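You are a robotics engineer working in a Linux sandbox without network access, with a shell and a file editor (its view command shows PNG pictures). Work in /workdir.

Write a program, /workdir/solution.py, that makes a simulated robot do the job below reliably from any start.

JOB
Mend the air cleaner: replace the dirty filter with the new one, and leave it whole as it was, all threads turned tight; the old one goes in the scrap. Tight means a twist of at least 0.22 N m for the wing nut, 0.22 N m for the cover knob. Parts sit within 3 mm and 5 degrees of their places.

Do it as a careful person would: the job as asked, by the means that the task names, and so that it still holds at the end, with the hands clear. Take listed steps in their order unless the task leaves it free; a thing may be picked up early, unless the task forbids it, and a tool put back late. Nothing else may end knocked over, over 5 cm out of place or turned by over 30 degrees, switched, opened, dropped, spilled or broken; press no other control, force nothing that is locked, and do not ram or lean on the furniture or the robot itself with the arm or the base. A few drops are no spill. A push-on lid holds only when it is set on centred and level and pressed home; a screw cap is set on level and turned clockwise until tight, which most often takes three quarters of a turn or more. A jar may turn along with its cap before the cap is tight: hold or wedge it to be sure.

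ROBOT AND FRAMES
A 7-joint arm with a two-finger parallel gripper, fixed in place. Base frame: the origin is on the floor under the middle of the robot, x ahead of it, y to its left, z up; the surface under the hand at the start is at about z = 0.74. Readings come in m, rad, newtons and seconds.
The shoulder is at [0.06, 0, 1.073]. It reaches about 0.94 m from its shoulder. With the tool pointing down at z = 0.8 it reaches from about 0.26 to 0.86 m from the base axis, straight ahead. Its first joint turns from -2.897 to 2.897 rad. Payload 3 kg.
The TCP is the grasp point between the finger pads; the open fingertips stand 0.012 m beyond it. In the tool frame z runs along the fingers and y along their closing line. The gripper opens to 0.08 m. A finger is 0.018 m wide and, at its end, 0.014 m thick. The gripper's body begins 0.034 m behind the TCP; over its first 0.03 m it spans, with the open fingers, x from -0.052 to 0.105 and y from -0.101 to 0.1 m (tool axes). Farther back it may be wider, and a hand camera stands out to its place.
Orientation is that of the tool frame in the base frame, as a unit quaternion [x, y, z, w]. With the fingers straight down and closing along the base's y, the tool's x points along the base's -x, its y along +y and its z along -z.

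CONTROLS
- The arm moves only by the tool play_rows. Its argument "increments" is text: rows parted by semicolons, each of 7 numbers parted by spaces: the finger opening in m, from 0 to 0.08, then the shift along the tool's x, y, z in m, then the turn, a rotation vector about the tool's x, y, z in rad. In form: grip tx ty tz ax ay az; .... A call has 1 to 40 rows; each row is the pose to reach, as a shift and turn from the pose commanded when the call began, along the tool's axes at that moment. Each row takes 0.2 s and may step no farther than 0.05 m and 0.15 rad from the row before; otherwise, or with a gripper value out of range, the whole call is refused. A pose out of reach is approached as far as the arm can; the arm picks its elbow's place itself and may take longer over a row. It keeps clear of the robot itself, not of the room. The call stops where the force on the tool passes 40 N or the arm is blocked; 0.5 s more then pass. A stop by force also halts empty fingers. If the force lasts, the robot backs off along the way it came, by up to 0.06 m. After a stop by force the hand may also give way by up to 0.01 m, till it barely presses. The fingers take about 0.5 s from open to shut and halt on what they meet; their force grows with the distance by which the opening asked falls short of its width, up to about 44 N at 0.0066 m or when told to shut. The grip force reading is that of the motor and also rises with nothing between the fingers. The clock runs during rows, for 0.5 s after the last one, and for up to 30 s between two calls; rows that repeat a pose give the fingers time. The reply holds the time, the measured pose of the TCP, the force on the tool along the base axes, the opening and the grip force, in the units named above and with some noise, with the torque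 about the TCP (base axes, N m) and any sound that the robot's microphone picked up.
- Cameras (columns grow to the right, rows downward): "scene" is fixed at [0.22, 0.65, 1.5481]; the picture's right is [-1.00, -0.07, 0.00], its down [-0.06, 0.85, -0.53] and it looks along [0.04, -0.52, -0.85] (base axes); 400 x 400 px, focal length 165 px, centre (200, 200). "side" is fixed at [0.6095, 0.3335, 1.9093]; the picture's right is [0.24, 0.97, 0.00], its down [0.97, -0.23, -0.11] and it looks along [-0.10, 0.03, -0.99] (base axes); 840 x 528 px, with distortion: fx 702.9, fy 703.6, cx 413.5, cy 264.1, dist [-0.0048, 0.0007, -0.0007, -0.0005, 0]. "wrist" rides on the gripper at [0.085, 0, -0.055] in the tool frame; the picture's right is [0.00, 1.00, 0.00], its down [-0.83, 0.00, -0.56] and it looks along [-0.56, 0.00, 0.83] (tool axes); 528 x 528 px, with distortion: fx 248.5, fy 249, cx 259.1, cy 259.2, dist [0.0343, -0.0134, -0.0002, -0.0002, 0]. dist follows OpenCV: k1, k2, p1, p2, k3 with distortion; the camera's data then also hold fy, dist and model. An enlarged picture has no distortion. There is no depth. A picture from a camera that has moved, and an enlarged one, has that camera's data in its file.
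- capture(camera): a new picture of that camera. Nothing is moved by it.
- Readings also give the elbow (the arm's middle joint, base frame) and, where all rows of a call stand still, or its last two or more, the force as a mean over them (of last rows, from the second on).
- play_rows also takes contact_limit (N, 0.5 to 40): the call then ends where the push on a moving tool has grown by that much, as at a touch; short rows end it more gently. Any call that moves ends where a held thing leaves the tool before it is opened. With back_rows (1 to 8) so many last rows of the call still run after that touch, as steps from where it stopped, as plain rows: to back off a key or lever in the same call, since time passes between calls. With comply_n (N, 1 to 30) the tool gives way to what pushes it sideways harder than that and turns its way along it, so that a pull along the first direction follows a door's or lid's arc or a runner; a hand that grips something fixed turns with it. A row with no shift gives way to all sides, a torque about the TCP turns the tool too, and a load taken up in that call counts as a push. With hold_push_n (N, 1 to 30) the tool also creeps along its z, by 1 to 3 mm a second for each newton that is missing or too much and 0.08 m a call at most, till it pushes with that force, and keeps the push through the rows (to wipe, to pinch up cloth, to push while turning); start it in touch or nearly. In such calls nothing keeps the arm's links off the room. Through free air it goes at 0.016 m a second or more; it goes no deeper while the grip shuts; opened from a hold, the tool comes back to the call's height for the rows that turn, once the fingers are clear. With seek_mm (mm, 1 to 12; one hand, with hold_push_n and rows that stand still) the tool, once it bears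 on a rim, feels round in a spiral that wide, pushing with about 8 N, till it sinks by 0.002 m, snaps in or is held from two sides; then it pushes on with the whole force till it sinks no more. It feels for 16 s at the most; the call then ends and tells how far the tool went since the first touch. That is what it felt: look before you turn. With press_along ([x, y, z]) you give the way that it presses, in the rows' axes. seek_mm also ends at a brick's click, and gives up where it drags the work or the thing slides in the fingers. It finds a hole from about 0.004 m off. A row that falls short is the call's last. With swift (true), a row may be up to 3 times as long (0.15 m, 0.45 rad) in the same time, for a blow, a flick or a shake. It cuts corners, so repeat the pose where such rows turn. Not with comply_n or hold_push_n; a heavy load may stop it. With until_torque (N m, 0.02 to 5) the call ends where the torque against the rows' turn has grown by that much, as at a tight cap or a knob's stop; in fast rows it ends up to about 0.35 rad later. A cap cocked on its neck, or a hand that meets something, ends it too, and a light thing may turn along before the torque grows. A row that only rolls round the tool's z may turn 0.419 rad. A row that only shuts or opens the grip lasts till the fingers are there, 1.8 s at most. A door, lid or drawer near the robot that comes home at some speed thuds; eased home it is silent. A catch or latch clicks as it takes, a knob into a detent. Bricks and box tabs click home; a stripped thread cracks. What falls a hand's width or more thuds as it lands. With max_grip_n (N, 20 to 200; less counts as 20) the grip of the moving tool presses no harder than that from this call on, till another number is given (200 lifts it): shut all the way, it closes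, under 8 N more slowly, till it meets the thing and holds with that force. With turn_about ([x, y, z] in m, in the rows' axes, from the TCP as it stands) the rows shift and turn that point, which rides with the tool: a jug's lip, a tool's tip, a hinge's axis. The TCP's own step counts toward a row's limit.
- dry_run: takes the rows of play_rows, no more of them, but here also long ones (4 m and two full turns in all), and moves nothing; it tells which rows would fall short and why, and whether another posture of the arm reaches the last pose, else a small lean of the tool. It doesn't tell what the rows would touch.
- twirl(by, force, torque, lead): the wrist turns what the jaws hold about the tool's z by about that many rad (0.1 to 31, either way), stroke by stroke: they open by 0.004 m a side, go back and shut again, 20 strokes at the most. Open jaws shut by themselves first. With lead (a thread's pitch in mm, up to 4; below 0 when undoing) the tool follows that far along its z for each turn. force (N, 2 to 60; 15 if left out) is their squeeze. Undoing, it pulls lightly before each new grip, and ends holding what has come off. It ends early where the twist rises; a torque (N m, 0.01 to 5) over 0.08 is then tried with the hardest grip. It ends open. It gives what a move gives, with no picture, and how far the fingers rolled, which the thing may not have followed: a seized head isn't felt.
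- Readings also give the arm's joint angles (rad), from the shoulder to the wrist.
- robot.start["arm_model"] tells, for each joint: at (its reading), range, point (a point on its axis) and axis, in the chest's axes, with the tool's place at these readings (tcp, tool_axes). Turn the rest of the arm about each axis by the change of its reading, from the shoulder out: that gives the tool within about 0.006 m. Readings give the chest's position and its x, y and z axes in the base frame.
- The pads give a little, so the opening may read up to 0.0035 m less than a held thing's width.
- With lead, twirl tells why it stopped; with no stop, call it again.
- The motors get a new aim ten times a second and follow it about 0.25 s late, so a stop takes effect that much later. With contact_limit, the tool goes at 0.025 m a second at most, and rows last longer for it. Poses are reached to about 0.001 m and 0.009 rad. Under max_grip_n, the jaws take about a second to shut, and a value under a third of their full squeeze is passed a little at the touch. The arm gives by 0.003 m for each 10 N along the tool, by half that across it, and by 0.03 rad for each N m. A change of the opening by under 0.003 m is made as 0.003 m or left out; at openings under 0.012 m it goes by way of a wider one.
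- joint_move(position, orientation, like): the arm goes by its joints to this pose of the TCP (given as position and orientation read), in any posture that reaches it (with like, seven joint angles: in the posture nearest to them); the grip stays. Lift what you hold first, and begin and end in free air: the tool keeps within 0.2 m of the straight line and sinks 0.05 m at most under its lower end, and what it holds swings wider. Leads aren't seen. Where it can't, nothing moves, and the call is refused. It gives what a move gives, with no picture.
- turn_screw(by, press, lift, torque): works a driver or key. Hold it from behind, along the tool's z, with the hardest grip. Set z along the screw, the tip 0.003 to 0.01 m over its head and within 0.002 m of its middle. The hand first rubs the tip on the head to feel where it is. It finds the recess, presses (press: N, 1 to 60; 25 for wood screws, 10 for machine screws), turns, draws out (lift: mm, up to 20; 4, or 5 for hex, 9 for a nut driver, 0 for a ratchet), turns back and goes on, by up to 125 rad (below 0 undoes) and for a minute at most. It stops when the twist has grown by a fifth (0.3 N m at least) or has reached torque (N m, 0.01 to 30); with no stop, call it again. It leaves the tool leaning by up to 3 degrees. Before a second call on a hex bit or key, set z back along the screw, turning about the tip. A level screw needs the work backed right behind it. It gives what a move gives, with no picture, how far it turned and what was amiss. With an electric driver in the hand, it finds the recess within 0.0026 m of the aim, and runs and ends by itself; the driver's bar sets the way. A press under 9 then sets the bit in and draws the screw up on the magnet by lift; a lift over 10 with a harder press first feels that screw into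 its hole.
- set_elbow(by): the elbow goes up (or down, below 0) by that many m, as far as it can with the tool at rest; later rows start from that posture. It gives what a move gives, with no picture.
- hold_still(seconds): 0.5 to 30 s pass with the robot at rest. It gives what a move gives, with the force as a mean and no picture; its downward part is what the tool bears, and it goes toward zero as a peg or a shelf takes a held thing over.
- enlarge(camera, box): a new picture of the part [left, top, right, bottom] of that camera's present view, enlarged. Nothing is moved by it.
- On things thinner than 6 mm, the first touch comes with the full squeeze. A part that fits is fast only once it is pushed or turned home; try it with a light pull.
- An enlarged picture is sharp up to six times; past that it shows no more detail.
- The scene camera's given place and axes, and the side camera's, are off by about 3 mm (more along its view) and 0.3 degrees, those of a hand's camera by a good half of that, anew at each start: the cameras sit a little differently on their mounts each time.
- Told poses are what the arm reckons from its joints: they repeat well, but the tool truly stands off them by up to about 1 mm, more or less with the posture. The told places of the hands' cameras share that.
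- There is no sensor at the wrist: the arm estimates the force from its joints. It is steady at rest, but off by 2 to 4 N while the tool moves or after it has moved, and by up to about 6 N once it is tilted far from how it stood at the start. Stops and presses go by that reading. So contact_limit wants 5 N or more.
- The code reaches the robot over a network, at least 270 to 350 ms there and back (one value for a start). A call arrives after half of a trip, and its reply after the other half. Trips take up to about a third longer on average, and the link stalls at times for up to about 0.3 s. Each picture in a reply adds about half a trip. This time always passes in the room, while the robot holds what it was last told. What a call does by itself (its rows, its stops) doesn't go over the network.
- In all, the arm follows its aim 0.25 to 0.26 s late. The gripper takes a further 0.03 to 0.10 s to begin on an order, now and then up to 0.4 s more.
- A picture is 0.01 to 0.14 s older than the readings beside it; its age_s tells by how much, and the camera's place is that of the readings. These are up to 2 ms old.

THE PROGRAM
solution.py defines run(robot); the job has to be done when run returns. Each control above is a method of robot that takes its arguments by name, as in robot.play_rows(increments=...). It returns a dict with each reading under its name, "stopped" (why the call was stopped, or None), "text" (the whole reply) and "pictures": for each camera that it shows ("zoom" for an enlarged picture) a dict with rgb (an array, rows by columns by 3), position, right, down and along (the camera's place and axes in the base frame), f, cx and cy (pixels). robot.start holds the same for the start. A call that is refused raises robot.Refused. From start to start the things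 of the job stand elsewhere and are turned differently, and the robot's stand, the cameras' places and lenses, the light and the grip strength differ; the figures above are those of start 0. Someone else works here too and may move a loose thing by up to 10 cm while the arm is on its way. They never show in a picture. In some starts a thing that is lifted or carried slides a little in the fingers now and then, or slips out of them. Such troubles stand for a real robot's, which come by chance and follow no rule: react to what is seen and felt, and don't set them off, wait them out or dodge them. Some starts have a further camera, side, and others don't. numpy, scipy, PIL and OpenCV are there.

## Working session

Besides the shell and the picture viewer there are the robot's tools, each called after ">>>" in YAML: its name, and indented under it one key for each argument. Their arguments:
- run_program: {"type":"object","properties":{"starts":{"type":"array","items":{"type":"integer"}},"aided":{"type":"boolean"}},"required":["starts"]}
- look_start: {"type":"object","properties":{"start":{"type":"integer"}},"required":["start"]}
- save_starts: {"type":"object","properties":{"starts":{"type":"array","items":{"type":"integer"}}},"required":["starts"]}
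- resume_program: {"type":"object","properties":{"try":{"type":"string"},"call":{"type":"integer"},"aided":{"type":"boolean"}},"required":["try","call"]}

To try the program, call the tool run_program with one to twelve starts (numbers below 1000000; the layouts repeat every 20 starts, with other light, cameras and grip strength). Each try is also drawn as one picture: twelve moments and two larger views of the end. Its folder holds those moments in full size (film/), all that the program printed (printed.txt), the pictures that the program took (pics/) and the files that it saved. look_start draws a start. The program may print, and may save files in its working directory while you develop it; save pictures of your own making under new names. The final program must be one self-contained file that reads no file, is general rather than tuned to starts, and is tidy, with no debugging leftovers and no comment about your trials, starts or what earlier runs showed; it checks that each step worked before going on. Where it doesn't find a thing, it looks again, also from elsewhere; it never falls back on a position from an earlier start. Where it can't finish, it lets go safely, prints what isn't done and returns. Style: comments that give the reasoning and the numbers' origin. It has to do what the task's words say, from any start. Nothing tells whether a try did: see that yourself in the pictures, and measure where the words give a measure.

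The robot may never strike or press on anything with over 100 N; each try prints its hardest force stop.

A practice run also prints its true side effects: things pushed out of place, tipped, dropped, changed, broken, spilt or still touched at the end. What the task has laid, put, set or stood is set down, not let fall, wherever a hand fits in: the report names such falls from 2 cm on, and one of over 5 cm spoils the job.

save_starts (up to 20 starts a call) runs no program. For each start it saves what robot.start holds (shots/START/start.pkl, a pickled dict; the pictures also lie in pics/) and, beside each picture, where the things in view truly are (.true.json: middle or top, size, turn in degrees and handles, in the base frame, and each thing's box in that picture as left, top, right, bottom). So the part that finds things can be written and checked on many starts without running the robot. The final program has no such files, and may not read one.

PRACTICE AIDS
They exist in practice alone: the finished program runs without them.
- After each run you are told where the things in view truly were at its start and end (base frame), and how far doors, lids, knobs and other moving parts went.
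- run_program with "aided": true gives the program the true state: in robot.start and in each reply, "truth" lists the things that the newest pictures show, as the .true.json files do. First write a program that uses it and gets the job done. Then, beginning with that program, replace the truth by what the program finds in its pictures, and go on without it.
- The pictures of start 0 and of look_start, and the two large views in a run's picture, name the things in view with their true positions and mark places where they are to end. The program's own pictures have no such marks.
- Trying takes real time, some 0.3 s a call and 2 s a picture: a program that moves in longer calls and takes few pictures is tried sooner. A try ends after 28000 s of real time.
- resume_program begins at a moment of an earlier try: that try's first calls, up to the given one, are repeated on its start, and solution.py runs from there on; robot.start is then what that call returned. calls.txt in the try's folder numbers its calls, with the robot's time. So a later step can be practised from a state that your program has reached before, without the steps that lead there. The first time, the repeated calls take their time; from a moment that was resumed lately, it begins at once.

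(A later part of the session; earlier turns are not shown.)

```bash
cd /workdir; cat src/d_view.py src/e_eyes.py src/z_dbg.py
```

```text
# ---------------------------------------------------------------------------------------------
# Sight

CLEAR_EDGE = 0.025      # a slope per pixel that counts in full: a step of about 9 % in brightness


class View:
    """A picture without distortion, its camera, and the pixels that the fingers leave free."""

    def __init__(self, picture):
        self.rgb, self.f = np.ascontiguousarray(picture['rgb']), float(picture['f'])
        self.centre = np.array([picture['cx'], picture['cy']], float)
        if 'dist' in picture:
            lens, plain = (np.array([[self.f, 0, self.centre[0]], [0, fy, self.centre[1]], [0, 0, 1]])
                           for fy in (picture['fy'], self.f))
            self.rgb = cv2.undistort(self.rgb, lens, np.array(picture['dist'], float), None, plain)
        self.eye = np.array(picture['position'], float)
        self.axes = np.array([picture['right'], picture['down'], picture['along']], float)
        self.free = np.ones(self.rgb.shape[:2], np.float32)
        self.known_slopes = {}

    def correct(self, error):
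        """Shifts and turns the camera along and about its own axes."""
        self.eye = self.eye + error[:3] @ self.axes
        self.axes = Rot.from_rotvec(error[3:] @ self.axes).apply(self.axes)

    def project(self, points):
        local = (np.atleast_2d(points) - self.eye) @ self.axes.T
        return self.centre + self.f * local[:, :2] / np.maximum(local[:, 2:], 0.001)

    def at_height(self, pixel, z):
        ray = np.r_[(pixel - self.centre) / self.f, 1] @ self.axes
        return self.eye + ray * (z - self.eye[2]) / ray[2]

    def covered(self, points):
        """The pixels that a convex body covers."""
        corners = cv2.convexHull(np.int32(self.project(points)))
        return cv2.fillConvexPoly(np.zeros_like(self.free), corners, 1)

    def hide(self, points):
        self.free *= 1 - self.covered(points)

    def coloured(self, colour):
        hsv = cv2.cvtColor(cv2.GaussianBlur(np.float32(self.rgb) / 255, (0, 0), 0.7), cv2.COLOR_RGB2HSV)
        hsv[..., 0] = wrap(hsv[..., 0], 360)
        low, high = np.transpose(colour)
        return np.all((hsv >= low) & (hsv <= high), axis=2) * self.free

    def layers(self, blur):
        """Log brightness and two colour shares: shadows hardly show in the latter."""
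        red, green, blue = np.moveaxis(cv2.GaussianBlur(np.float32(self.rgb), (0, 0), blur), 2, 0)
        total = red + green + blue + 40     # the offset keeps the grain of dark pixels down
        return np.dstack([np.log(total), (red - blue) / total, (green - blue) / total])

    def odd(self):
        """Pixels that are not plain bench: of another colour than most, or with fine detail."""
        layers = self.layers(0.9)
        tint = np.abs(layers[..., 1] - np.median(layers[..., 1])) > 0.07
        detail = np.abs(layers[..., 0] - cv2.GaussianBlur(layers[..., 0], (0, 0), 2.5))
        detail = cv2.GaussianBlur(detail, (0, 0), 1.5)
        return (tint | (detail > 0.012 + 2 * np.median(detail))) * self.free

    def slopes(self, weights):
        if weights not in self.known_slopes:
            layers = self.layers(1.3) * np.float32(weights)
            self.known_slopes[weights] = [cv2.Sobel(layers, cv2.CV_32F, dx, 1 - dx) / 8 * self.free[..., None]
                                          for dx in (1, 0)]
        return self.known_slopes[weights]

    def outline(self, part, place, step=5.0):
        """Points on the part's visible edges, every few pixels: in space, as pixels, and their normals."""
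        solids, faces = part.shape
        hulls, samples = [], []
        for points in solids + faces:
            points = place.turn.apply(points) + place.foot
            pixels = self.project(points)
            order = cv2.convexHull(np.float32(pixels), returnPoints=False)[:, 0]
            points, pixels = points[order], pixels[order]
            sides = np.roll(pixels, -1, 0) - pixels
            lengths = np.linalg.norm(sides, axis=1) + 1e-9
            normals = sides[:, ::-1] * [1, -1] / lengths[:, None]
            hulls.append((normals, (pixels * normals).sum(1)))
            ends = np.r_[0, np.cumsum(lengths)]
            along = np.arange(step / 2, min(ends[-1], 5000), step)
            i = np.searchsorted(ends, along, 'right') - 1
            share = ((along - ends[i]) / lengths[i])[:, None]
            samples.append(np.c_[points[i] + share * (np.roll(points, -1, 0) - points)[i],
                                 pixels[i] + share * sides[i], normals[i]])
        # A solid's outline is lost inside any other solid, a face's edge behind a solid on the camera's side of it.
        levels = [(piece[:, 2].min() + piece[:, 2].max()) / 2 for piece in solids + faces]
        eye_level = np.dot(place.axis, self.eye - place.foot)
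        for k, level in enumerate(levels):
            for j, (normals, offsets) in enumerate(hulls[:len(solids)]):
                if j != k and (k < len(solids) or (levels[j] - level) * (eye_level - level) > 0):
                    outside = samples[k][:, 3:5] + 0.5 * samples[k][:, 5:]
                    samples[k] = samples[k][(outside @ normals.T - offsets).max(1) > 0]
        samples = np.vstack(samples)
        samples = samples[map_coordinates(self.free, samples[:, [4, 3]].T, order=0, cval=1) > 0]
        return samples[:, :3], samples[:, 3:5], samples[:, 5:]


MAP_STEP = 0.003
MAP = np.stack(np.meshgrid(np.arange(-0.3, 1.1, MAP_STEP), np.arange(-1.1, 1.1, MAP_STEP)), axis=2)


def from_above(view, mask, z):
    """A mask of the picture laid on the level plane at z, over all that the arm can reach."""
    pixels = view.project(np.c_[MAP.reshape(-1, 2), np.full(MAP.size // 2, z)])
    return cv2.remap(np.float32(mask), np.float32(pixels.reshape(MAP.shape)), None, cv2.INTER_LINEAR)


def patches(view, mask, z, radius, count=12):
    """Places at height z where the mask fills a circle of this radius and little around it."""
    plan = from_above(view, mask, z)
    inner, outer = (cv2.GaussianBlur(plan, (0, 0), share * radius / MAP_STEP) for share in (0.6, 1.2))
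    contrast = inner - 1.25 * outer
    found = []
    for _ in range(count):
        row, column = np.unravel_index(contrast.argmax(), contrast.shape)
        if contrast[row, column] < 0.02:
            break
        found.append((contrast[row, column], np.r_[MAP[row, column], z]))
        cv2.circle(contrast, (int(column), int(row)), int(2 * radius / MAP_STEP), 0, -1)
    return found


def shroud_bearing(view, stud):
    """The direction from the stud to the engine, and the red area that tells it.

    Within 0.115 m of the stud, the only red is the near edge of the round shroud, and that is
    symmetric about the line sought."""
    offsets = MAP - stud[:2]
    red = from_above(view, view.coloured(RED), 0.872) * (np.linalg.norm(offsets, axis=2) < 0.115)
    return azimuth((offsets * red[..., None]).sum((0, 1))), red.sum() * MAP_STEP ** 2


def edge_strength(gx, gy, nx, ny):
    """How strong an edge with this normal is; slopes along the edge count against it."""
    return np.linalg.norm(gx * nx + gy * ny, axis=-1) - 0.7 * np.linalg.norm(gy * nx - gx * ny, axis=-1)


def nearest_edges(slopes, pixels, normals, reach):
    """For each outline point, the way along its normal to the best edge, and how clear that is."""
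    steps = np.arange(-reach, reach + 0.1, 0.5)
    line = np.float32(pixels[:, None] + steps[:, None] * normals[:, None])
    gx, gy = (cv2.remap(slope, line, None, cv2.INTER_LINEAR) for slope in slopes)
    strength = edge_strength(gx, gy, *normals.T[:, :, None, None])
    inner = strength[:, 1:-1]
    peaks = np.where((inner >= strength[:, :-2]) & (inner >= strength[:, 2:]), inner, 0)
    best = np.argmax(peaks * np.exp(-(steps[1:-1] / reach) ** 2), axis=1)
    return steps[best + 1], np.clip(peaks[np.arange(len(best)), best] / CLEAR_EDGE, 0, 1)


def refine(view, part, place, spread):
    """Moves a place till the part's outline lies on the picture's edges (robust least squares).

    The spread says how far off the place may be: three shifts and three turns, in base axes."""
    total = np.zeros(6)     # in units of the spread
    for reach in (12, 12, 8, 6, 4, 3, 3):   # pixels
        points, pixels, normals = view.outline(part, place)
        if len(points) < 20:
            return Place(place.foot, place.turn)
        offsets, weights = nearest_edges(view.slopes(part.layers), pixels, normals, reach)
        # How many pixels each point moves along its normal as it moves in space.
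        pull = np.c_[normals * view.f, -((pixels - view.centre) * normals).sum(1)] @ view.axes
        pull /= (points - view.eye) @ view.axes[2:].T
        middle = place.middle(part)
        rows = np.c_[pull, np.cross(points - middle, pull)] * spread
        change = np.zeros(6)
        for _ in range(4):
            # Neighbouring points err alike, so each counts as if it were good to 2.5 pixels only.
            trust = weights / 2.5 ** 2 / (1 + ((offsets - rows @ change) / (0.3 * reach)) ** 2)
            change = np.linalg.solve(rows.T @ (rows * trust[:, None]) + np.eye(6), rows.T @ (trust * offsets) - total)
        total += change
        score = np.mean(weights * np.exp(-((offsets - rows @ change) / 2.0) ** 2))
        shift, swing = np.split(change * spread, 2)
        turn = Rot.from_rotvec(swing) * place.turn
        place = Place(middle + shift - turn.apply(UP) * part.height / 2, turn, score)
    return place


def best_of(places):
    return max(places, key=lambda place: place.score, default=None)


def match(view, part, places, spread, reach):
    """The best fit of the part among the given places, each shifted by up to reach.

    Each outline is first slid over coarse maps of the edges in eight directions; the best few
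    are then refined."""
    cell = 5
    maps = [np.clip(edge_strength(*view.slopes(part.layers), np.cos(angle), np.sin(angle)) / CLEAR_EDGE, 0, 1)
            for angle in np.float32(np.arange(8) * np.pi / 8)]
    maps = np.array([cv2.dilate(edges, np.ones((cell + 2, cell + 2)))[cell // 2::cell, cell // 2::cell] for edges in maps])
    maps -= 0.5 * np.roll(maps, 4, axis=0)      # clutter has edges in all directions
    span = int(reach * view.f / np.linalg.norm(places[0].foot - view.eye) / cell) + 1
    windows = sliding_window_view(np.pad(maps, ((0, 0), (span, span + 1), (span, span + 1))), (2 * span + 1,) * 2, (1, 2))
    trials = []
    for place in places:
        _, pixels, normals = view.outline(part, place, step=8.0)
        if len(pixels) >= 12:
            directions = np.round(np.arctan2(normals[:, 1], normals[:, 0]) * 8 / np.pi).astype(int) % 8
            columns, rows = np.clip(pixels // cell, 0, np.array(windows.shape[2:0:-1]) - 1).astype(int).T
            votes = windows[directions, rows, columns].mean(0)
            shift = (np.array(np.unravel_index(votes.argmax(), votes.shape))[::-1] - span) * cell
            ray = place.middle(part) - view.eye
            moved = shift / view.f * (ray @ view.axes[2]) @ view.axes[:2]
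            if ray[2] < -0.4 * np.linalg.norm(ray):     # seen from well above, it can keep its height
                moved -= (ray + moved) * moved[2] / (ray + moved)[2]
            trials.append((votes.max(), Place(place.foot + moved, place.turn)))
    trials.sort(key=lambda trial: -trial[0])
    fits = [refine(view, part, place, spread) for _, place in trials[:4 + len(trials) // 20]]
    return best_of(fits) or Place(places[0].foot, places[0].turn)


SEEN, SURE = 0.5, 0.68      # true fits score 0.55 to 0.95, chance fits in clutter under 0.5


class Eyes:
    """Finds parts with the wrist camera."""

    def __init__(self, robot, arm):
        self.robot, self.arm = robot, arm
        self.first_view, self.first_pose = View(robot.start['pictures']['wrist']), arm.measured()
        self.error = np.zeros(6)    # of the camera's mounting, see calibrate

    def view(self, point=None, size=None):
        """A new picture: the whole one, or enlarged to this distance round a point."""
        first = self.first_view
        if point is None:
            view = View(self.robot.capture(camera='wrist')['pictures']['wrist'])
        else:
            # The camera rides on the hand, so the first picture's data tell where the point shows.
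            point = to_base(self.first_pose, to_tool(self.arm.measured(), point))
            side = min(first.free.shape) - 1
            half = int(np.clip(first.f * size / max((point - first.eye) @ first.axes[2], 0.01), side / 12, side / 2))
            x, y = (int(value) for value in np.clip(first.project(point)[0], half, side - half))
            view = View(self.robot.enlarge(camera='wrist', box=[x - half, y - half, x + half, y + half])['pictures']['zoom'])
        # The hand settles by up to 1 mm after a move's reply; the camera's place tells where it is now.
        turn = Rot.from_matrix(view.axes.T @ first.axes) * attitude(self.first_pose)
        position = view.eye - turn.apply(to_tool(self.first_pose, first.eye))
        self.arm.reading = {**self.arm.reading, 'position': position, 'orientation': turn.as_quat()}
        view.correct(self.error)
        for side in (-1, 1):
            view.hide(turn.apply(finger(side, self.arm.reading['opening'])) + position)
        return view

    def close_view(self, part, point, reach):
        return self.view(point, 1.3 * part.radius + 0.01 + reach)

    def fit(self, view, part, places, spread, reach):
        """The best of the places; it scores nothing where the part's colour is not there."""
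        place = match(view, part, places, spread, reach)
        if part in (OLD, NEW):      # only the hole tells a filter's ends apart: try it the other way round
            reversed_place = Place(place.foot + place.axis * part.height, place.turn * Rot.from_euler('x', np.pi))
            place = best_of([place, refine(view, part, reversed_place, spread)])
        if part.colour:
            inside = view.covered(place.points(part)) * view.free
            if (view.coloured(part.colour) * inside).sum() < 0.15 * inside.sum():
                place.score = 0.0
        return place

    def look(self, part, place, reach=0.012):
        """The part's place if it is near this one and stands or lies much like it, else None."""
        view = self.close_view(part, place.middle(part), reach)
        places = [Place(place.foot, place.turn * Rot.from_euler('z', deg(spin))) for spin in part.spins]
        swing = 0.05 if place.tilt < LEVEL else 0.12
        found = self.fit(view, part, places, [0.004] * 3 + [swing, swing, 0.1], reach)
        return found if found.score > SEEN else None

    def look_in_hand(self, part, carried):
        """The held part's place in the tool frame, or None. It may have swung about the closing line."""
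        view = self.close_view(part, to_base(self.arm.measured(), carried.middle(part)), 0.008)
        hand = self.arm.measured()
        spins = part.spins if part is KNOB else [0]     # the pads have lined up the nut's wings
        places = [Place(to_base(hand, swing.apply(carried.foot)),
                        attitude(hand) * swing * carried.turn * Rot.from_euler('z', deg(spin)))
                  for swing in (Rot.from_euler('y', deg(angle)) for angle in (0, -12, 12, -24, 24, -40, 40)) for spin in spins]
        found = self.fit(view, part, places, [0.003] * 3 + [0.08] * 3, 0.008)
        if found.score > SEEN:
            return Place(to_tool(hand, found.foot), attitude(hand).inv() * found.turn, found.score)
        return None

    def identify(self, part, point):
        """The part's place if it is on the line of sight to the point, however it lies, else None.

        The likely ways are tried first: on either end on the bench, then toppled, and then in any attitude
        on the engine or the stud. A fit counts less as the fingers hide more of it."""
        view = self.close_view(part, point, 0.02)
        pixel = view.project(point)[0]
        ends = [(0, tilt, spin) for tilt in (0, 180) for spin in part.spins]
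        sides = [(way, tilt, spin) for way in range(0, 360, 15) for tilt in part.tilts for spin in part.rolls]
        askew = [(way, tilt, spin) for way in range(0, 360, 30) for tilt in (15, 30, 45, 60) for spin in part.rolls]
        best = Place(point, Rot.identity())
        for angles, heights in ((ends, [BENCH]), (sides, [BENCH]), (ends + sides + askew, np.arange(0.76, 0.89, 0.02))):
            places = [resting(part, np.r_[view.at_height(pixel, z + min(part.radius, part.height / 2))[:2], z], turn)
                      for turn in Rot.from_euler('ZYZ', deg(angles)) for z in heights]
            place = self.fit(view, part, places, [0.01, 0.01, 0.015 if len(heights) > 1 else 0.002] + [0.15] * 3, 0.02)
            inside = view.covered(place.points(part))
            place.score *= (inside * view.free).sum() / max(inside.sum(), 1)
            best = best_of([best, place])
            if best.score > SURE or part is TRAY:
                break
        return best if best.score > SEEN else None

    def sightings(self, view, part, others):
        """Points of a whole picture where the part may lie on the bench among the others, the likeliest first."""
        mask = view.odd()
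        for other, place in others.items():
            mask *= 1 - cv2.dilate(view.covered(place.points(other)), np.ones((5, 5)))
        if part.colour:
            mask = np.maximum(view.coloured(part.colour), 0.4 * mask)
        radius = part.radius * (0.7 if part is NUT else 1)  # the nut fills little of its circle
        return [point for _, point in patches(view, mask, BENCH + part.height / 2, radius, 20)]

    def calibrate(self, sights):
        """Finds the camera's mounting error from pictures of the seated knob. Returns the knob's foot.

        sights are the camera's axes, its place, and the knob's foot as seen from there. The error turns with the
        hand and the knob does not, which tells them apart. The mounting is off by about 2 mm and 3 mrad, the
        arm by 0.7 mm; a fit is good to 0.2 mm across the view and 0.5 mm along it."""
        rows = [np.c_[np.zeros((6, 3)), np.diag([1 / 0.002] * 3 + [1 / 0.003] * 3)], np.eye(9)[2:3] / 0.0007]
        values = [np.zeros(6), [KNOB.seat / 0.0007]]
        for axes, eye, foot in sights:
            weight = 1 / np.array([0.0002, 0.0002, 0.0005])
            rows.append(weight[:, None] * np.c_[axes, -np.eye(3), -np.cross(np.eye(3), axes @ (foot - eye)).T])
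            values.append(weight * (axes @ foot))
        solution = np.linalg.lstsq(np.vstack(rows), np.concatenate(values), rcond=None)[0]
        self.error = self.error + solution[3:]
        return solution[:3]


import pickle, os
np.set_printoptions(suppress=True, linewidth=200)
_N = [0]; _LAST = {}
def _wrap(cls, name, after=None, before=None):
    f = getattr(cls, name)
    def g(self, *a, **k):
        if before: before(self, *a, **k)
        r = f(self, *a, **k)
        if after: after(self, r, *a, **k)
        return r
    setattr(cls, name, g)
_play = Arm.play
def _p(self, inc, goal, **opt):
    try: return _play(self, inc, goal, **opt)
    finally:
        o = self.reading; opt.pop('press_along', None)
        print('  %7.1f' % o['time_s'], np.round(goal[:3], 4), np.round(np.degrees(goal[3:]), 1), opt or '', '->', o['position'], 'F', o['force'], 'Tz', o['ft_torque'][2], 'g', o['opening'], o['grip_force'], 'q', np.round(np.degrees(o['joint angles'])[[2, 4, 5, 6]]).astype(int), (o['stopped'] or '')[:110], o.get('sound', '') or '')
        if 'seek_mm' in opt: print('SEEK', o['text'].replace('\n', ' | ')[-260:])
Arm.play = _p
def _v(self, view, point=None, size=None):
    o = _LAST['reply']; _N[0] += 1
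    pic = o['pictures']['wrist' if point is None else 'zoom']
    _LAST['lag'] = np.round((to_tool(self.arm.measured(), np.array(pic['position'])) - to_tool(self.first_pose, self.first_view.eye)) * 1000, 1)
    _LAST.update(n=_N[0], d=dict(tag='x', pic=o['pictures']['wrist' if point is None else 'zoom'], truth=o.get('truth'), hand=self.arm.measured(), opening=self.arm.reading['opening'], error=self.error))
    if point is None: pickle.dump(_LAST['d'], open('d%03d_wide.pkl' % _N[0], 'wb'))
_wrap(Eyes, 'view', _v)
def _f(self, place, view, part, places, spread, reach):
    d = _LAST['d']; d.update(part=part.name, foot=place.foot, quat=place.turn.as_quat(), score=place.score)
    pickle.dump(d, open('d%03d_%s.pkl' % (_LAST['n'], part.name.replace(' ', '-')), 'wb'))
    t = [t for t in d['truth'] or [] if t['name'] == part.name.replace('new ', '')]
    err = ''
    if t and 'foot_top_z' in t[0]:
        t = t[0]; m = place.middle(part)
        err = 'ERR %s truetilt %s yaw %.0f' % (np.round((m - np.r_[t['centre'][:2], np.mean(t['foot_top_z'])]) * 1000, 1), t.get('tilt'), np.degrees(wrap(place.yaw - deg(t['yaw'] + 90), np.pi)) if part in (NUT, TRAY) else 0)
    print('FIT', _LAST['n'], part.name, len(places), 'score %.2f' % place.score, np.round(place.foot, 4), 'tilt %.1f' % np.degrees(place.tilt), err)
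_wrap(Eyes, 'fit', _f)
_wrap(Eyes, 'calibrate', lambda s, r, *a: print('CAL', np.round(r, 4), np.round(s.error * 1000, 1)))
_wrap(Eyes, 'look_in_hand', lambda s, r, *a: r and print('INHAND', np.round(r.foot * 1000, 1), np.round(np.degrees([np.arctan2(r.axis[0], -r.axis[2]), r.axis[1]]), 1)))
_wrap(Arm, 'can_follow', lambda s, r, way: r or print('NOREACH', np.round(way[-1][:3], 3), np.round(np.degrees(way[-1][3:]))))
_wrap(Handler, 'choose', lambda s, r, o, opening, but=None, floor=0: print('CHOSE', np.round(r[:3], 3), np.round(np.degrees(r[3:] - [s.heading, 0, 0])), 'room %.3f' % clearance(to_base(r, hand_points(opening)), s.fixed_blocks() + s.loose_blocks(but))))
_wrap(Mender, 'confirm_cleaner', lambda s, r: print('CLEANER', r, np.round(s.stud, 4), 'heading %.1f' % np.degrees(s.heading)))
_wrap(Arm, 'unwind', lambda s, r, p: print('UNWOUND', s.reading['time_s'], np.round(s.pose - p, 3), s.reading['joint angles']))
for _n in ('take_off', 'put_on', 'find', 'push_clear'):
    _wrap(Mender, _n, before=lambda s, part, _n=_n: print('STEP', _n, part.name, s.arm.reading['time_s']))
_it = Mender.is_tight
def _t(self, nudge, opening, least):
    L = []
    def n():
        if not L: L.append(self.arm.reading['ft_torque'][2])
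        nudge(); L.append(self.arm.reading['ft_torque'][2])
    r = _it(self, n, opening, least); print('TWIST', r, L); return r
Mender.is_tight = _t

def _hook(self, robot, arm):
    for name in ('capture', 'enlarge'):
        def g(f=getattr(robot, name), **k):
            _LAST['reply'] = f(**k); return _LAST['reply']
        setattr(robot, name, g)
_wrap(Eyes, '__init__', before=_hook)

def _hook2(self, robot):
    def g(f=robot.dry_run, **k):
        try: r = f(**k)
        except robot.Refused as e: print('DRYREF', e); raise
        if not r['text'].startswith('every'): print('DRY', r['text'][:150].replace('\n', '|'))
        return r
    robot.dry_run = g
_wrap(Arm, '__init__', before=_hook2)
```

```bash
cd /workdir; sed -n 1,400p src/f_job.py
```

```text
# ---------------------------------------------------------------------------------------------
# The job

TRIES = 12              # for each step
HOVER = 0.045           # from this high over a grip the camera sees the whole part between the fingers
SAG = 0.02              # a carried part is kept this far over things, as it may slide down in the fingers
UPRIGHT = deg(15)       # a part that stands straighter than this has not toppled
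PITCHES = deg(np.arange(-40, 56, 5))    # beyond these the camera or the gripper's body meets the bench
# Where the hand looks over the bench from: ahead and left of the stud, and its yaw (degrees).
LOOKOUTS = (-0.23, 0, 0), (-0.18, -0.18, 0), (-0.18, 0.18, 0), (0, 0, 150), (-0.08, 0, 0), (-0.1, -0.1, 90), (-0.1, 0.1, -80)


class Handler:
    """Knows where things are, and takes, carries and sets down the parts."""

    def __init__(self, robot):
        self.robot = robot
        self.arm = Arm(robot)
        self.eyes = Eyes(robot, self.arm)
        self.stud = None        # a point of the stud's axis
        self.heading = 0.0      # from the stud to the engine
        self.at = {}            # the places of the parts that are not in the hand
        self.part = None        # the part that was gripped last
        self.carried = None     # its place in the tool frame
        self.gape = OPEN        # and the opening that lets it go
        self.shunned = []       # spots where it could not be set down
        self.failed = []        # poses in which it could not be gripped

    # What is where

    def point(self, ahead, left, z):
        return Rot.from_euler('z', self.heading).apply([ahead, left, 0]) + self.on_stud(z)

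    def on_stud(self, z):
        return np.r_[self.stud[:2], z]

    def is_on_stud(self, part):
        place = self.at.get(part)
        return place is not None and apart(place.middle(part), self.stud) < 0.006 and place.tilt < UPRIGHT

    def fixed_blocks(self):
        return [Block(self.stud, 0.791, 0.047),                                             # the cleaner's dish
                Block(self.stud, STUD_TOP, 0.012),      # the stud, too thick to pass between the hand's points
                Block(self.point(SHROUD_AHEAD, 0, 0), 0.885, 0.10),                         # the shroud
                Block(self.point(SHROUD_AHEAD, 0, 0), ENGINE_TOP, 0.06),                    # the starter on it
                Block(self.point(0.155, -0.03, 0), 0.78, 0, (0.10, 0.11), self.heading),    # base and intake pipe
                Block(self.point(0.175, -0.12, 0), 0.87, 0, (0.06, 0.06), self.heading),    # cylinder head
                Block(self.point(0.30, 0.36, 0), 1.0, 0, (0.19, 0.25), self.heading)]       # the standing leaflet

    def loose_blocks(self, but=None):
        blocks = []
        for part, place in self.at.items():
            points = place.points(part)
            top = points[:, 2].max()
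            if part is TRAY:
                walls = [((x, 0, 0), (0, 0.075)) for x in (-0.058, 0.058)] + [((0, y, 0), (0.06, 0)) for y in (-0.073, 0.073)]
                blocks += [Block(place.foot + place.turn.apply(middle), top, 0.003, half, place.yaw) for middle, half in walls]
            elif part is not but:
                middle = place.middle(part)
                blocks.append(Block(middle, top, np.hypot(*(points - middle)[:, :2].T).max()))
        return blocks

    def blocks(self):
        return self.fixed_blocks() + self.loose_blocks()

    def locate(self, view, part):
        """Looks for a part where it was, on the stud, and wherever the whole picture shows something like it."""
        others = {other: place for other, place in self.at.items() if other is not part and TRAY not in (part, other)}
        guesses = [self.at[part]] if part in self.at else []
        if part is self.part and not any(self.is_on_stud(other) and other.seat == part.seat != COVER.seat for other in others):
            guesses.append(Place(self.on_stud(part.seat + part.thread), Rot.identity()))
        points = [point for point in self.eyes.sightings(view, part, others) if self.is_over_bench(point) and
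                  all(apart(point, place.middle(other)) > 0.7 * other.radius for other, place in others.items())]
        # What has left the fingers over the stud may hang on its tip.
        points = points[:4] + ([self.on_stud(STUD_TOP - 0.02)] if part is self.part else [])
        places = []
        for place in filter(None, chain((self.eyes.look(part, guess) for guess in guesses),
                                        (self.eyes.identify(part, point) for point in points))):
            if clearance(place.middle(part)[None], self.fixed_blocks()) > -0.02:    # deeper in, it is the engine's own edges
                places.append(place)
                if place.score > SURE:
                    break
        return best_of(places)

    def is_over_bench(self, point):
        """Is the point over the bench, before the leaflet with its pictures of the parts?"""
        ahead, left, _ = Rot.from_euler('z', -self.heading).apply(point - self.stud)
        return -0.36 < ahead < (0.1 if left > 0.1 else 0.3) and np.hypot(*point[:2]) < 0.95

    def lookout(self, ahead, left, yaw):
        return hand_pose(self.point(ahead, left, 1.02), self.heading + deg(yaw))

    def unwind(self):
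        self.arm.unwind(raised(self.lookout(*LOOKOUTS[0]), 0.06))   # a joint move may sink by 0.05 m

    def find(self, wanted):
        """Looks over the bench, from one place after another till the wanted part is found.

        A poor fit has to be seen from two places. Things may have been moved meanwhile, so the first look
        also checks the other loose parts."""
        self.unwind()
        doubtful = []
        for number, lookout in enumerate(LOOKOUTS):
            pose = self.lookout(*lookout)
            if self.way_to(pose) is None:
                continue
            self.travel(pose, OPEN)
            view = self.eyes.view()
            for part in list(self.at) if number == 0 else []:
                if part is not wanted and not self.is_on_stud(part) and not any(
                        apart(point, self.at[part].middle(part)) < 0.025 for point in self.eyes.sightings(view, part, {})[:2]):
                    self.at[part] = self.locate(view, part) or self.at[part]
            place = self.locate(view, wanted)
            if place and (place.score > SURE or any(place.is_like(other) for other in doubtful)):
                self.at[wanted] = place
                return
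            doubtful += [place] if place else []
        if not doubtful:
            raise Trouble('the %s is nowhere to be seen' % wanted.name)
        self.at[wanted] = best_of(doubtful)

    # Ways

    def load(self):
        """Points all through the held part, in the tool frame."""
        if not self.arm.held:
            return np.zeros((0, 3))
        points = np.vstack([self.part.points[::5] * [share, share, 1] for share in (1, 0.5, 0)])
        return self.carried.turn.apply(points) + self.carried.foot

    def way_to(self, goal, then=()):
        """A way that the arm can follow, or None.

        The empty hand passes over everything. A part is carried slowly and no higher than need
        be, so that it comes to no harm if it slips. If the arm cannot turn the hand while it
        is tipped, the hand is levelled for the turn."""
        start, level = self.arm.pose, [1, 1, 1, 1, 0, 0]
        step, floor, margin = (0.015, BENCH + SAG, SAG) if self.arm.held else (0.04, ENGINE_TOP + 0.01, 0.008)
        body = np.vstack([hand_points(self.arm.held or OPEN), self.load()])
        blocks = self.blocks() if self.stud is not None else [Block(start[:3], floor)]
        for corners in ([goal], [start * level, goal * level, goal]):
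            way = np.array([start] + split(start, corners, step))
            for pose in way:
                pose[2] += rise_needed(to_base(pose, body), blocks, floor, margin)
            count = np.arange(len(way))
            way[:, 2] = (way[:, 2] - step * np.abs(count[:, None] - count)).max(1)   # ramps up to each rise
            # The arm cuts corners, so it rests where the way straight up ends and the way down begins.
            way = split(start, [way[0], way[0], *way, way[-1], goal], 1.25 * step)
            if (corners[0] is not goal or not any(map(flips_wrist, way))) and self.arm.can_follow(way + list(then)):
                return way
        return None

    def travel(self, goal, opening=None):
        way = self.way_to(goal)
        if way is None:
            raise Trouble('it is out of reach')
        if opening is not None and self.arm.pose[2] < ENGINE_TOP:
            # The fingers may still be round a part: they keep their opening till they are up.
            self.arm.go(*way, step=0.05)
            self.arm.move(grip=opening)
        else:
            self.arm.go(*way, grip=opening, step=0.05)

    def choose(self, options, opening, but=None, floor=BENCH):
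        """The best of the (cost, pose) options: clear of things, within the wrist's range, and in reach."""
        points, fixed, loose = hand_points(opening), self.fixed_blocks(), self.loose_blocks(but)
        # The fixed blocks are drawn large. For a part within one, the last of the way, which is felt, may lead into it.
        least = -0.013 if but and min(block.aside(self.at[but].middle(but)[None]) for block in fixed) < 0 else -0.001
        ranked = []
        for cost, pose in options:
            hand, near = to_base(pose, points), to_base(backed(pose, HOVER - 0.01), points)
            if deg(-100) <= pose[3] - azimuth(pose) <= deg(185) and hand[:, 2].min() > floor:    # the last joint's range
                room = clearance(hand, fixed + loose)
                if room > least and clearance(hand, loose) > -0.001 and clearance(near, fixed + loose) > 0:
                    ranked.append((cost + 10 * flips_wrist(pose) + 1000 * max(0, 0.005 - room) + 20 * max(0, 0.03 - room), pose))
        refused = []
        for _, pose in sorted(ranked, key=lambda option: option[0]):
            if all(np.abs(pose - other)[3:].max() > deg(20) for other in refused):
                if self.way_to(backed(pose, HOVER), then=[pose]) is not None:
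                    return pose
                refused.append(pose)
        raise Trouble('no pose of the hand reaches it')

    # Taking

    def work_yaw(self, part):
        """The hand's yaw at the stud. A tipped hand leans away from the engine, but 30 degrees off the forearm's line."""
        return min(self.heading, azimuth(self.stud)) + deg(150) if part.pitch else self.heading

    def grip_for(self, part, pose):
        return part.from_foot if attitude(pose).apply(UP) @ self.at[part].axis > np.cos(deg(62)) else part.grip

    def grip_pose(self, part, grip, yaw, pitch, lean=0.0):
        """The pose next to these angles that closes square to the part's axis, and along the nut's wings."""
        place = self.at[part]
        axis = place.axis if place.tilt > LEVEL else UP
        line = attitude([0, 0, 0, yaw, pitch, lean]).apply([0, 1, 0])
        if part is NUT:     # level, so that both fingers get down to the wings of a lying nut
            wings = place.turn.apply([0, 1, 0]) * [1, 1, 0]
            line = wings * np.copysign(1, wings @ line)
        else:
            line = line - axis * (line @ axis)
        line /= np.linalg.norm(line) + 1e-9
        lean = np.arcsin(np.clip(-line[2] / np.cos(pitch), -1, 1))
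        yaw += wrap(azimuth(line) - np.arctan2(np.cos(lean), -np.sin(lean) * np.sin(pitch)) - yaw)
        pose = hand_pose(place.foot + place.axis * grip.height + line * grip.aside, yaw, pitch, lean, part.depth)
        # The pads are large enough to take a low part up to 0.013 m off their middle.
        return raised(pose, np.clip(BENCH + 0.0005 - to_base(pose, hand_points(grip.gape))[:, 2].min(), 0, 0.013))

    def plan_grip(self, part):
        """The pose and the opening for taking a part.

        The best grip holds it as it is put on. The next best lets it be set down most nearly upright."""
        place = self.at[part]
        level = place.tilt < LEVEL
        yaws = self.heading + deg(np.arange(-120, 200, 90 if part is NUT else 15))
        if level and self.is_on_stud(part) and part is not NUT:
            yaws = [self.work_yaw(part)]
        options = []
        for yaw, pitch in product(yaws, deg([0, 20, 35, -20]) if level else PITCHES):
            pose = self.grip_pose(part, part.grip, yaw, pitch)
            pose = self.grip_pose(part, self.grip_for(part, pose), *pose[3:])
            # The part has to stay before the gripper's body.
            if abs(pose[5]) < deg(25) and to_tool(pose, place.points(part))[:, 2].min() > -0.032:
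                upright = upright_pitch(attitude(pose).inv().apply(UP if level else place.axis))
                swing, tilt_left = abs(wrap(upright - part.pitch)), abs(upright - np.clip(upright, PITCHES[1], PITCHES[-2]))
                failures = sum(np.abs(pose - other)[3:].max() < deg(20) for other in self.failed)
                options.append((3 * (swing > deg(3)) + 0.3 * swing + 3 * tilt_left + abs(pose[5])
                                + 0.1 * abs(pose[3] - self.work_yaw(part)) + 0.5 * failures, pose))
        try:
            pose, less = self.choose(options, part.grip.gape, but=part), 0.0
        except Trouble:     # in a tight corner, 0.004 m on each side of the part has to do
            pose, less = self.choose(options, part.grip.gape - 0.01, but=part), 0.01
        return pose, self.grip_for(part, pose).gape - less

    def hover(self, part, pose, gape):
        """Stops short of the pose and takes a close look at the part."""
        self.gape = gape
        self.travel(backed(pose, HOVER), gape)
        place = self.eyes.look(part, self.at[part])
        if place is None:
            raise Trouble('it is not where it was')
        self.at[part] = place
        return place

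    def close_in(self, pose):
        self.arm.go(backed(pose, HOVER - 0.01))
        if not self.arm.lower(pose):
            raise Trouble('something is in the way of the fingers')

    def take_hold(self, part):
        """Notes that the part is in the hand, and how."""
        place, hand = self.at.pop(part), self.arm.measured()
        self.part, self.carried = part, Place(to_tool(hand, place.foot), attitude(hand).inv() * place.turn)
        self.check_hold()

    def check_hold(self):
        seen = self.eyes.look_in_hand(self.part, self.carried)
        self.carried = seen or self.carried
        return seen is not None

    def pushing_poses(self, part, way):
        """(cost, pose) options in which one of the open fingers can take the part along the way.

        Best, it reaches down behind the part; if there is no room for that, it presses on its top."""
        points, blocks = self.at[part].points(part), self.fixed_blocks() + self.loose_blocks(part)
        top, ahead, hand = points[:, 2].max(), way / np.linalg.norm(way), hand_points(OPEN)
        for (depth, behind), side in product(((0.03, True), (0.016, True), (0.005, False)), (-1, 1)):
            low = max(top - depth, BENCH + 0.003)
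            upper = points[points[:, 2] > low - 0.003]
            edges, tip = ConvexHull(upper[:, :2]).equations, hand[(hand[:, 2] > -0.001) & (hand[:, 1] * side > 0)]
            for yaw, pitch, lean in product(range(-105, 200, 20), (0, 20, 40, -20), (0, 20, -20)):
                pose = np.r_[0, 0, 0, self.heading + deg(yaw), deg(pitch), deg(lean)]
                corners = to_base(pose, tip)
                pose[:3] = np.r_[(upper.mean(0) - corners.mean(0))[:2], low - corners[:, 2].min()]
                if behind:
                    pose[:3] -= ahead * ((to_base(pose, tip) @ ahead).max() - (upper @ ahead).min() + 0.006)
                body = to_base(pose, hand)
                gap = (body[body[:, 2] < top + 0.003, :2] @ edges[:, :2].T + edges[:, 2]).max(1).min()
                if (gap > 0.003 or not behind) and all(clearance(body + share * way, blocks) > 0 for share in (0.2, 0.5, 1)):
                    yield abs(pose[4]) + abs(pose[5]) - 30 * depth + (not behind) * (6 + 2 * (side * lean >= 0)), pose

    def push_clear(self, part):
        """Pushes a part that cannot be gripped where it lies 0.11 m toward open bench, and not into other things."""
        blocks, start = self.fixed_blocks() + self.loose_blocks(part), np.r_[self.at[part].middle(part)[:2], BENCH]
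        room = min(clearance(start[None], blocks), part.radius) - 0.004
        ways = [way for way in Rot.from_euler('z', deg(np.arange(0, 360, 20))[:, None]).apply([0.11, 0, 0])
                if clearance(np.linspace(start, start + way, 8), blocks) > room]
        for way in sorted(ways, key=lambda way: crowding(start + way, blocks)):
            try:
                pose = self.choose(self.pushing_poses(part, way), OPEN, but=part)
            except Trouble:
                continue
            self.travel(raised(pose, 0.035), OPEN)
            self.arm.lower(pose)
            self.arm.move(self.arm.pose + np.r_[way, 0, 0, 0], step=0.004, contact_limit=20)
            self.arm.move(raised(self.arm.pose, 0.035))
            break
        self.failed = []

    def pick(self, part):
        movable = apart(self.at[part].middle(part), self.stud) > part.radius     # not caught on the stud
        try:
            if movable and len(self.failed) >= 2:
                raise Trouble('no grip gets it where it lies')
            planned, gape = self.plan_grip(part)
        except Trouble:
            if movable:
                self.push_clear(part)
            raise
        self.failed.append(planned)
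        grip, axis = self.grip_for(part, planned), self.at[part].axis
        place = self.hover(part, planned, gape)
        pose = self.grip_pose(part, grip, *planned[3:])
        if np.abs(pose - planned)[3:].max() > deg(15) or place.axis @ axis < np.cos(deg(30)):
            raise Trouble('it lies otherwise than it seemed')
        self.close_in(pose)
        if not self.arm.shut_on(grip.width):
            raise Trouble('the fingers did not get it')
        self.failed = []
        self.take_hold(part)

    def is_held_straight(self):
        """A screw is turned about the hand's axis; for other parts the hand can make up for a small swing."""
        slack = deg(2.5 if self.part.thread else 6)
        return abs(upright_pitch(self.carried.axis) - self.part.pitch) < slack and abs(self.carried.axis[1]) < deg(4)

    def fetch(self, part):
        """Picks a part up, setting it down and taking it anew till it is held straight."""
        for _ in range(6):
            self.pick(part)
            if self.is_held_straight():
                return
            self.park()
            self.unwind()
        raise Trouble('it cannot be taken straight')

    # Setting down

    def holding_pose(self, foot, yaw, pitch=None):
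        """The pose that has the held part's foot at this point, with the part upright unless a pitch is given."""
        if pitch is None:
            pitch = upright_pitch(self.carried.axis)
            if abs(pitch - self.part.pitch) < deg(1.5):     # no more than the pictures' error
                pitch = self.part.pitch
        pose = np.r_[0, 0, 0, yaw, pitch, 0]
        pose[:3] = foot - attitude(pose).apply(self.carried.foot)
        return pose

    def resting_pose(self, spot, yaw, pitch):
        """The pose that has the held part's lowest point on the surface, and its middle over the spot."""
        turn = attitude([0, 0, 0, yaw, pitch, 0]) * self.carried.turn
        return self.holding_pose(resting(self.part, spot, turn).foot, yaw, pitch)

    def set_down(self, spot):
        """Stands the held part on the spot, as nearly upright as the hand can hold it there.

        A part that will still lie is laid across the arm's direction, where the hand can be tipped both ways."""
        arm, part = self.arm, self.part
        self.shunned.append(spot)
        upright = upright_pitch(self.carried.axis)
        best = np.clip(upright, PITCHES[0], PITCHES[-1])
        if abs(upright - best) > deg(60):   # it would topple, and might roll right over: lay it as it comes to rest
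            best = np.clip(upright - np.copysign(deg(part.tilts[-1]), upright), PITCHES[0], PITCHES[-1])
        options = [(10 * abs(pitch - best) + 0.1 * abs(yaw - arm.pose[3])
                    + 3 * (abs(pitch - upright) > UPRIGHT) * abs(np.cos(yaw - azimuth(spot))),
                    self.resting_pose(spot, yaw, pitch))
                   for yaw in arm.pose[3] + deg(np.arange(-270, 271, 15)) for pitch in [best, *PITCHES[::2]]]
        pose = self.choose(options, self.gape, floor=spot[2])
        self.travel(raised(pose, SAG))
        self.check_hold()
        pose = self.resting_pose(spot, pose[3], pose[4])
        if not arm.lower(pose, beyond=0.012, slack=0.006):
            raise Trouble('something is in the way of setting it down')
        self.shunned = []
        self.let_go()

    def let_go(self):
        """Opens the fingers, rises and checks how the part was left."""
        part, hand = self.part, self.arm.measured()
        place = Place(to_base(hand, self.carried.foot), attitude(hand) * self.carried.turn)
        if place.tilt < 2 * UPRIGHT:    # it settles on its foot
            below = np.r_[place.middle(part)[:2], place.points(part)[:, 2].min()]
            place = Place(below, Rot.from_euler('z', place.yaw))
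        self.at[part] = place
        self.arm.release(self.gape)
        self.arm.go(backed(self.arm.pose, HOVER))
        seen = self.eyes.look(part, place)
        if seen and seen.score > SURE:
            self.at[part] = seen
        else:
            self.find(part)

    def park(self):
        """Sets the held part on the bench: near the stud, but with room for the hand, and well in reach."""
        blocks = self.blocks() + [Block(spot, 1.0) for spot in self.shunned]
        upright = abs(upright_pitch(self.carried.axis) - self.part.pitch) < UPRIGHT
        spots = [self.point(ahead, left, BENCH) for ahead in np.arange(-0.23, -0.02, 0.02) for left in np.arange(-0.34, 0.35, 0.02)]
        self.set_down(min(spots, key=lambda spot: apart(spot, self.stud) + 8 * crowding(spot, blocks, upright)))
```

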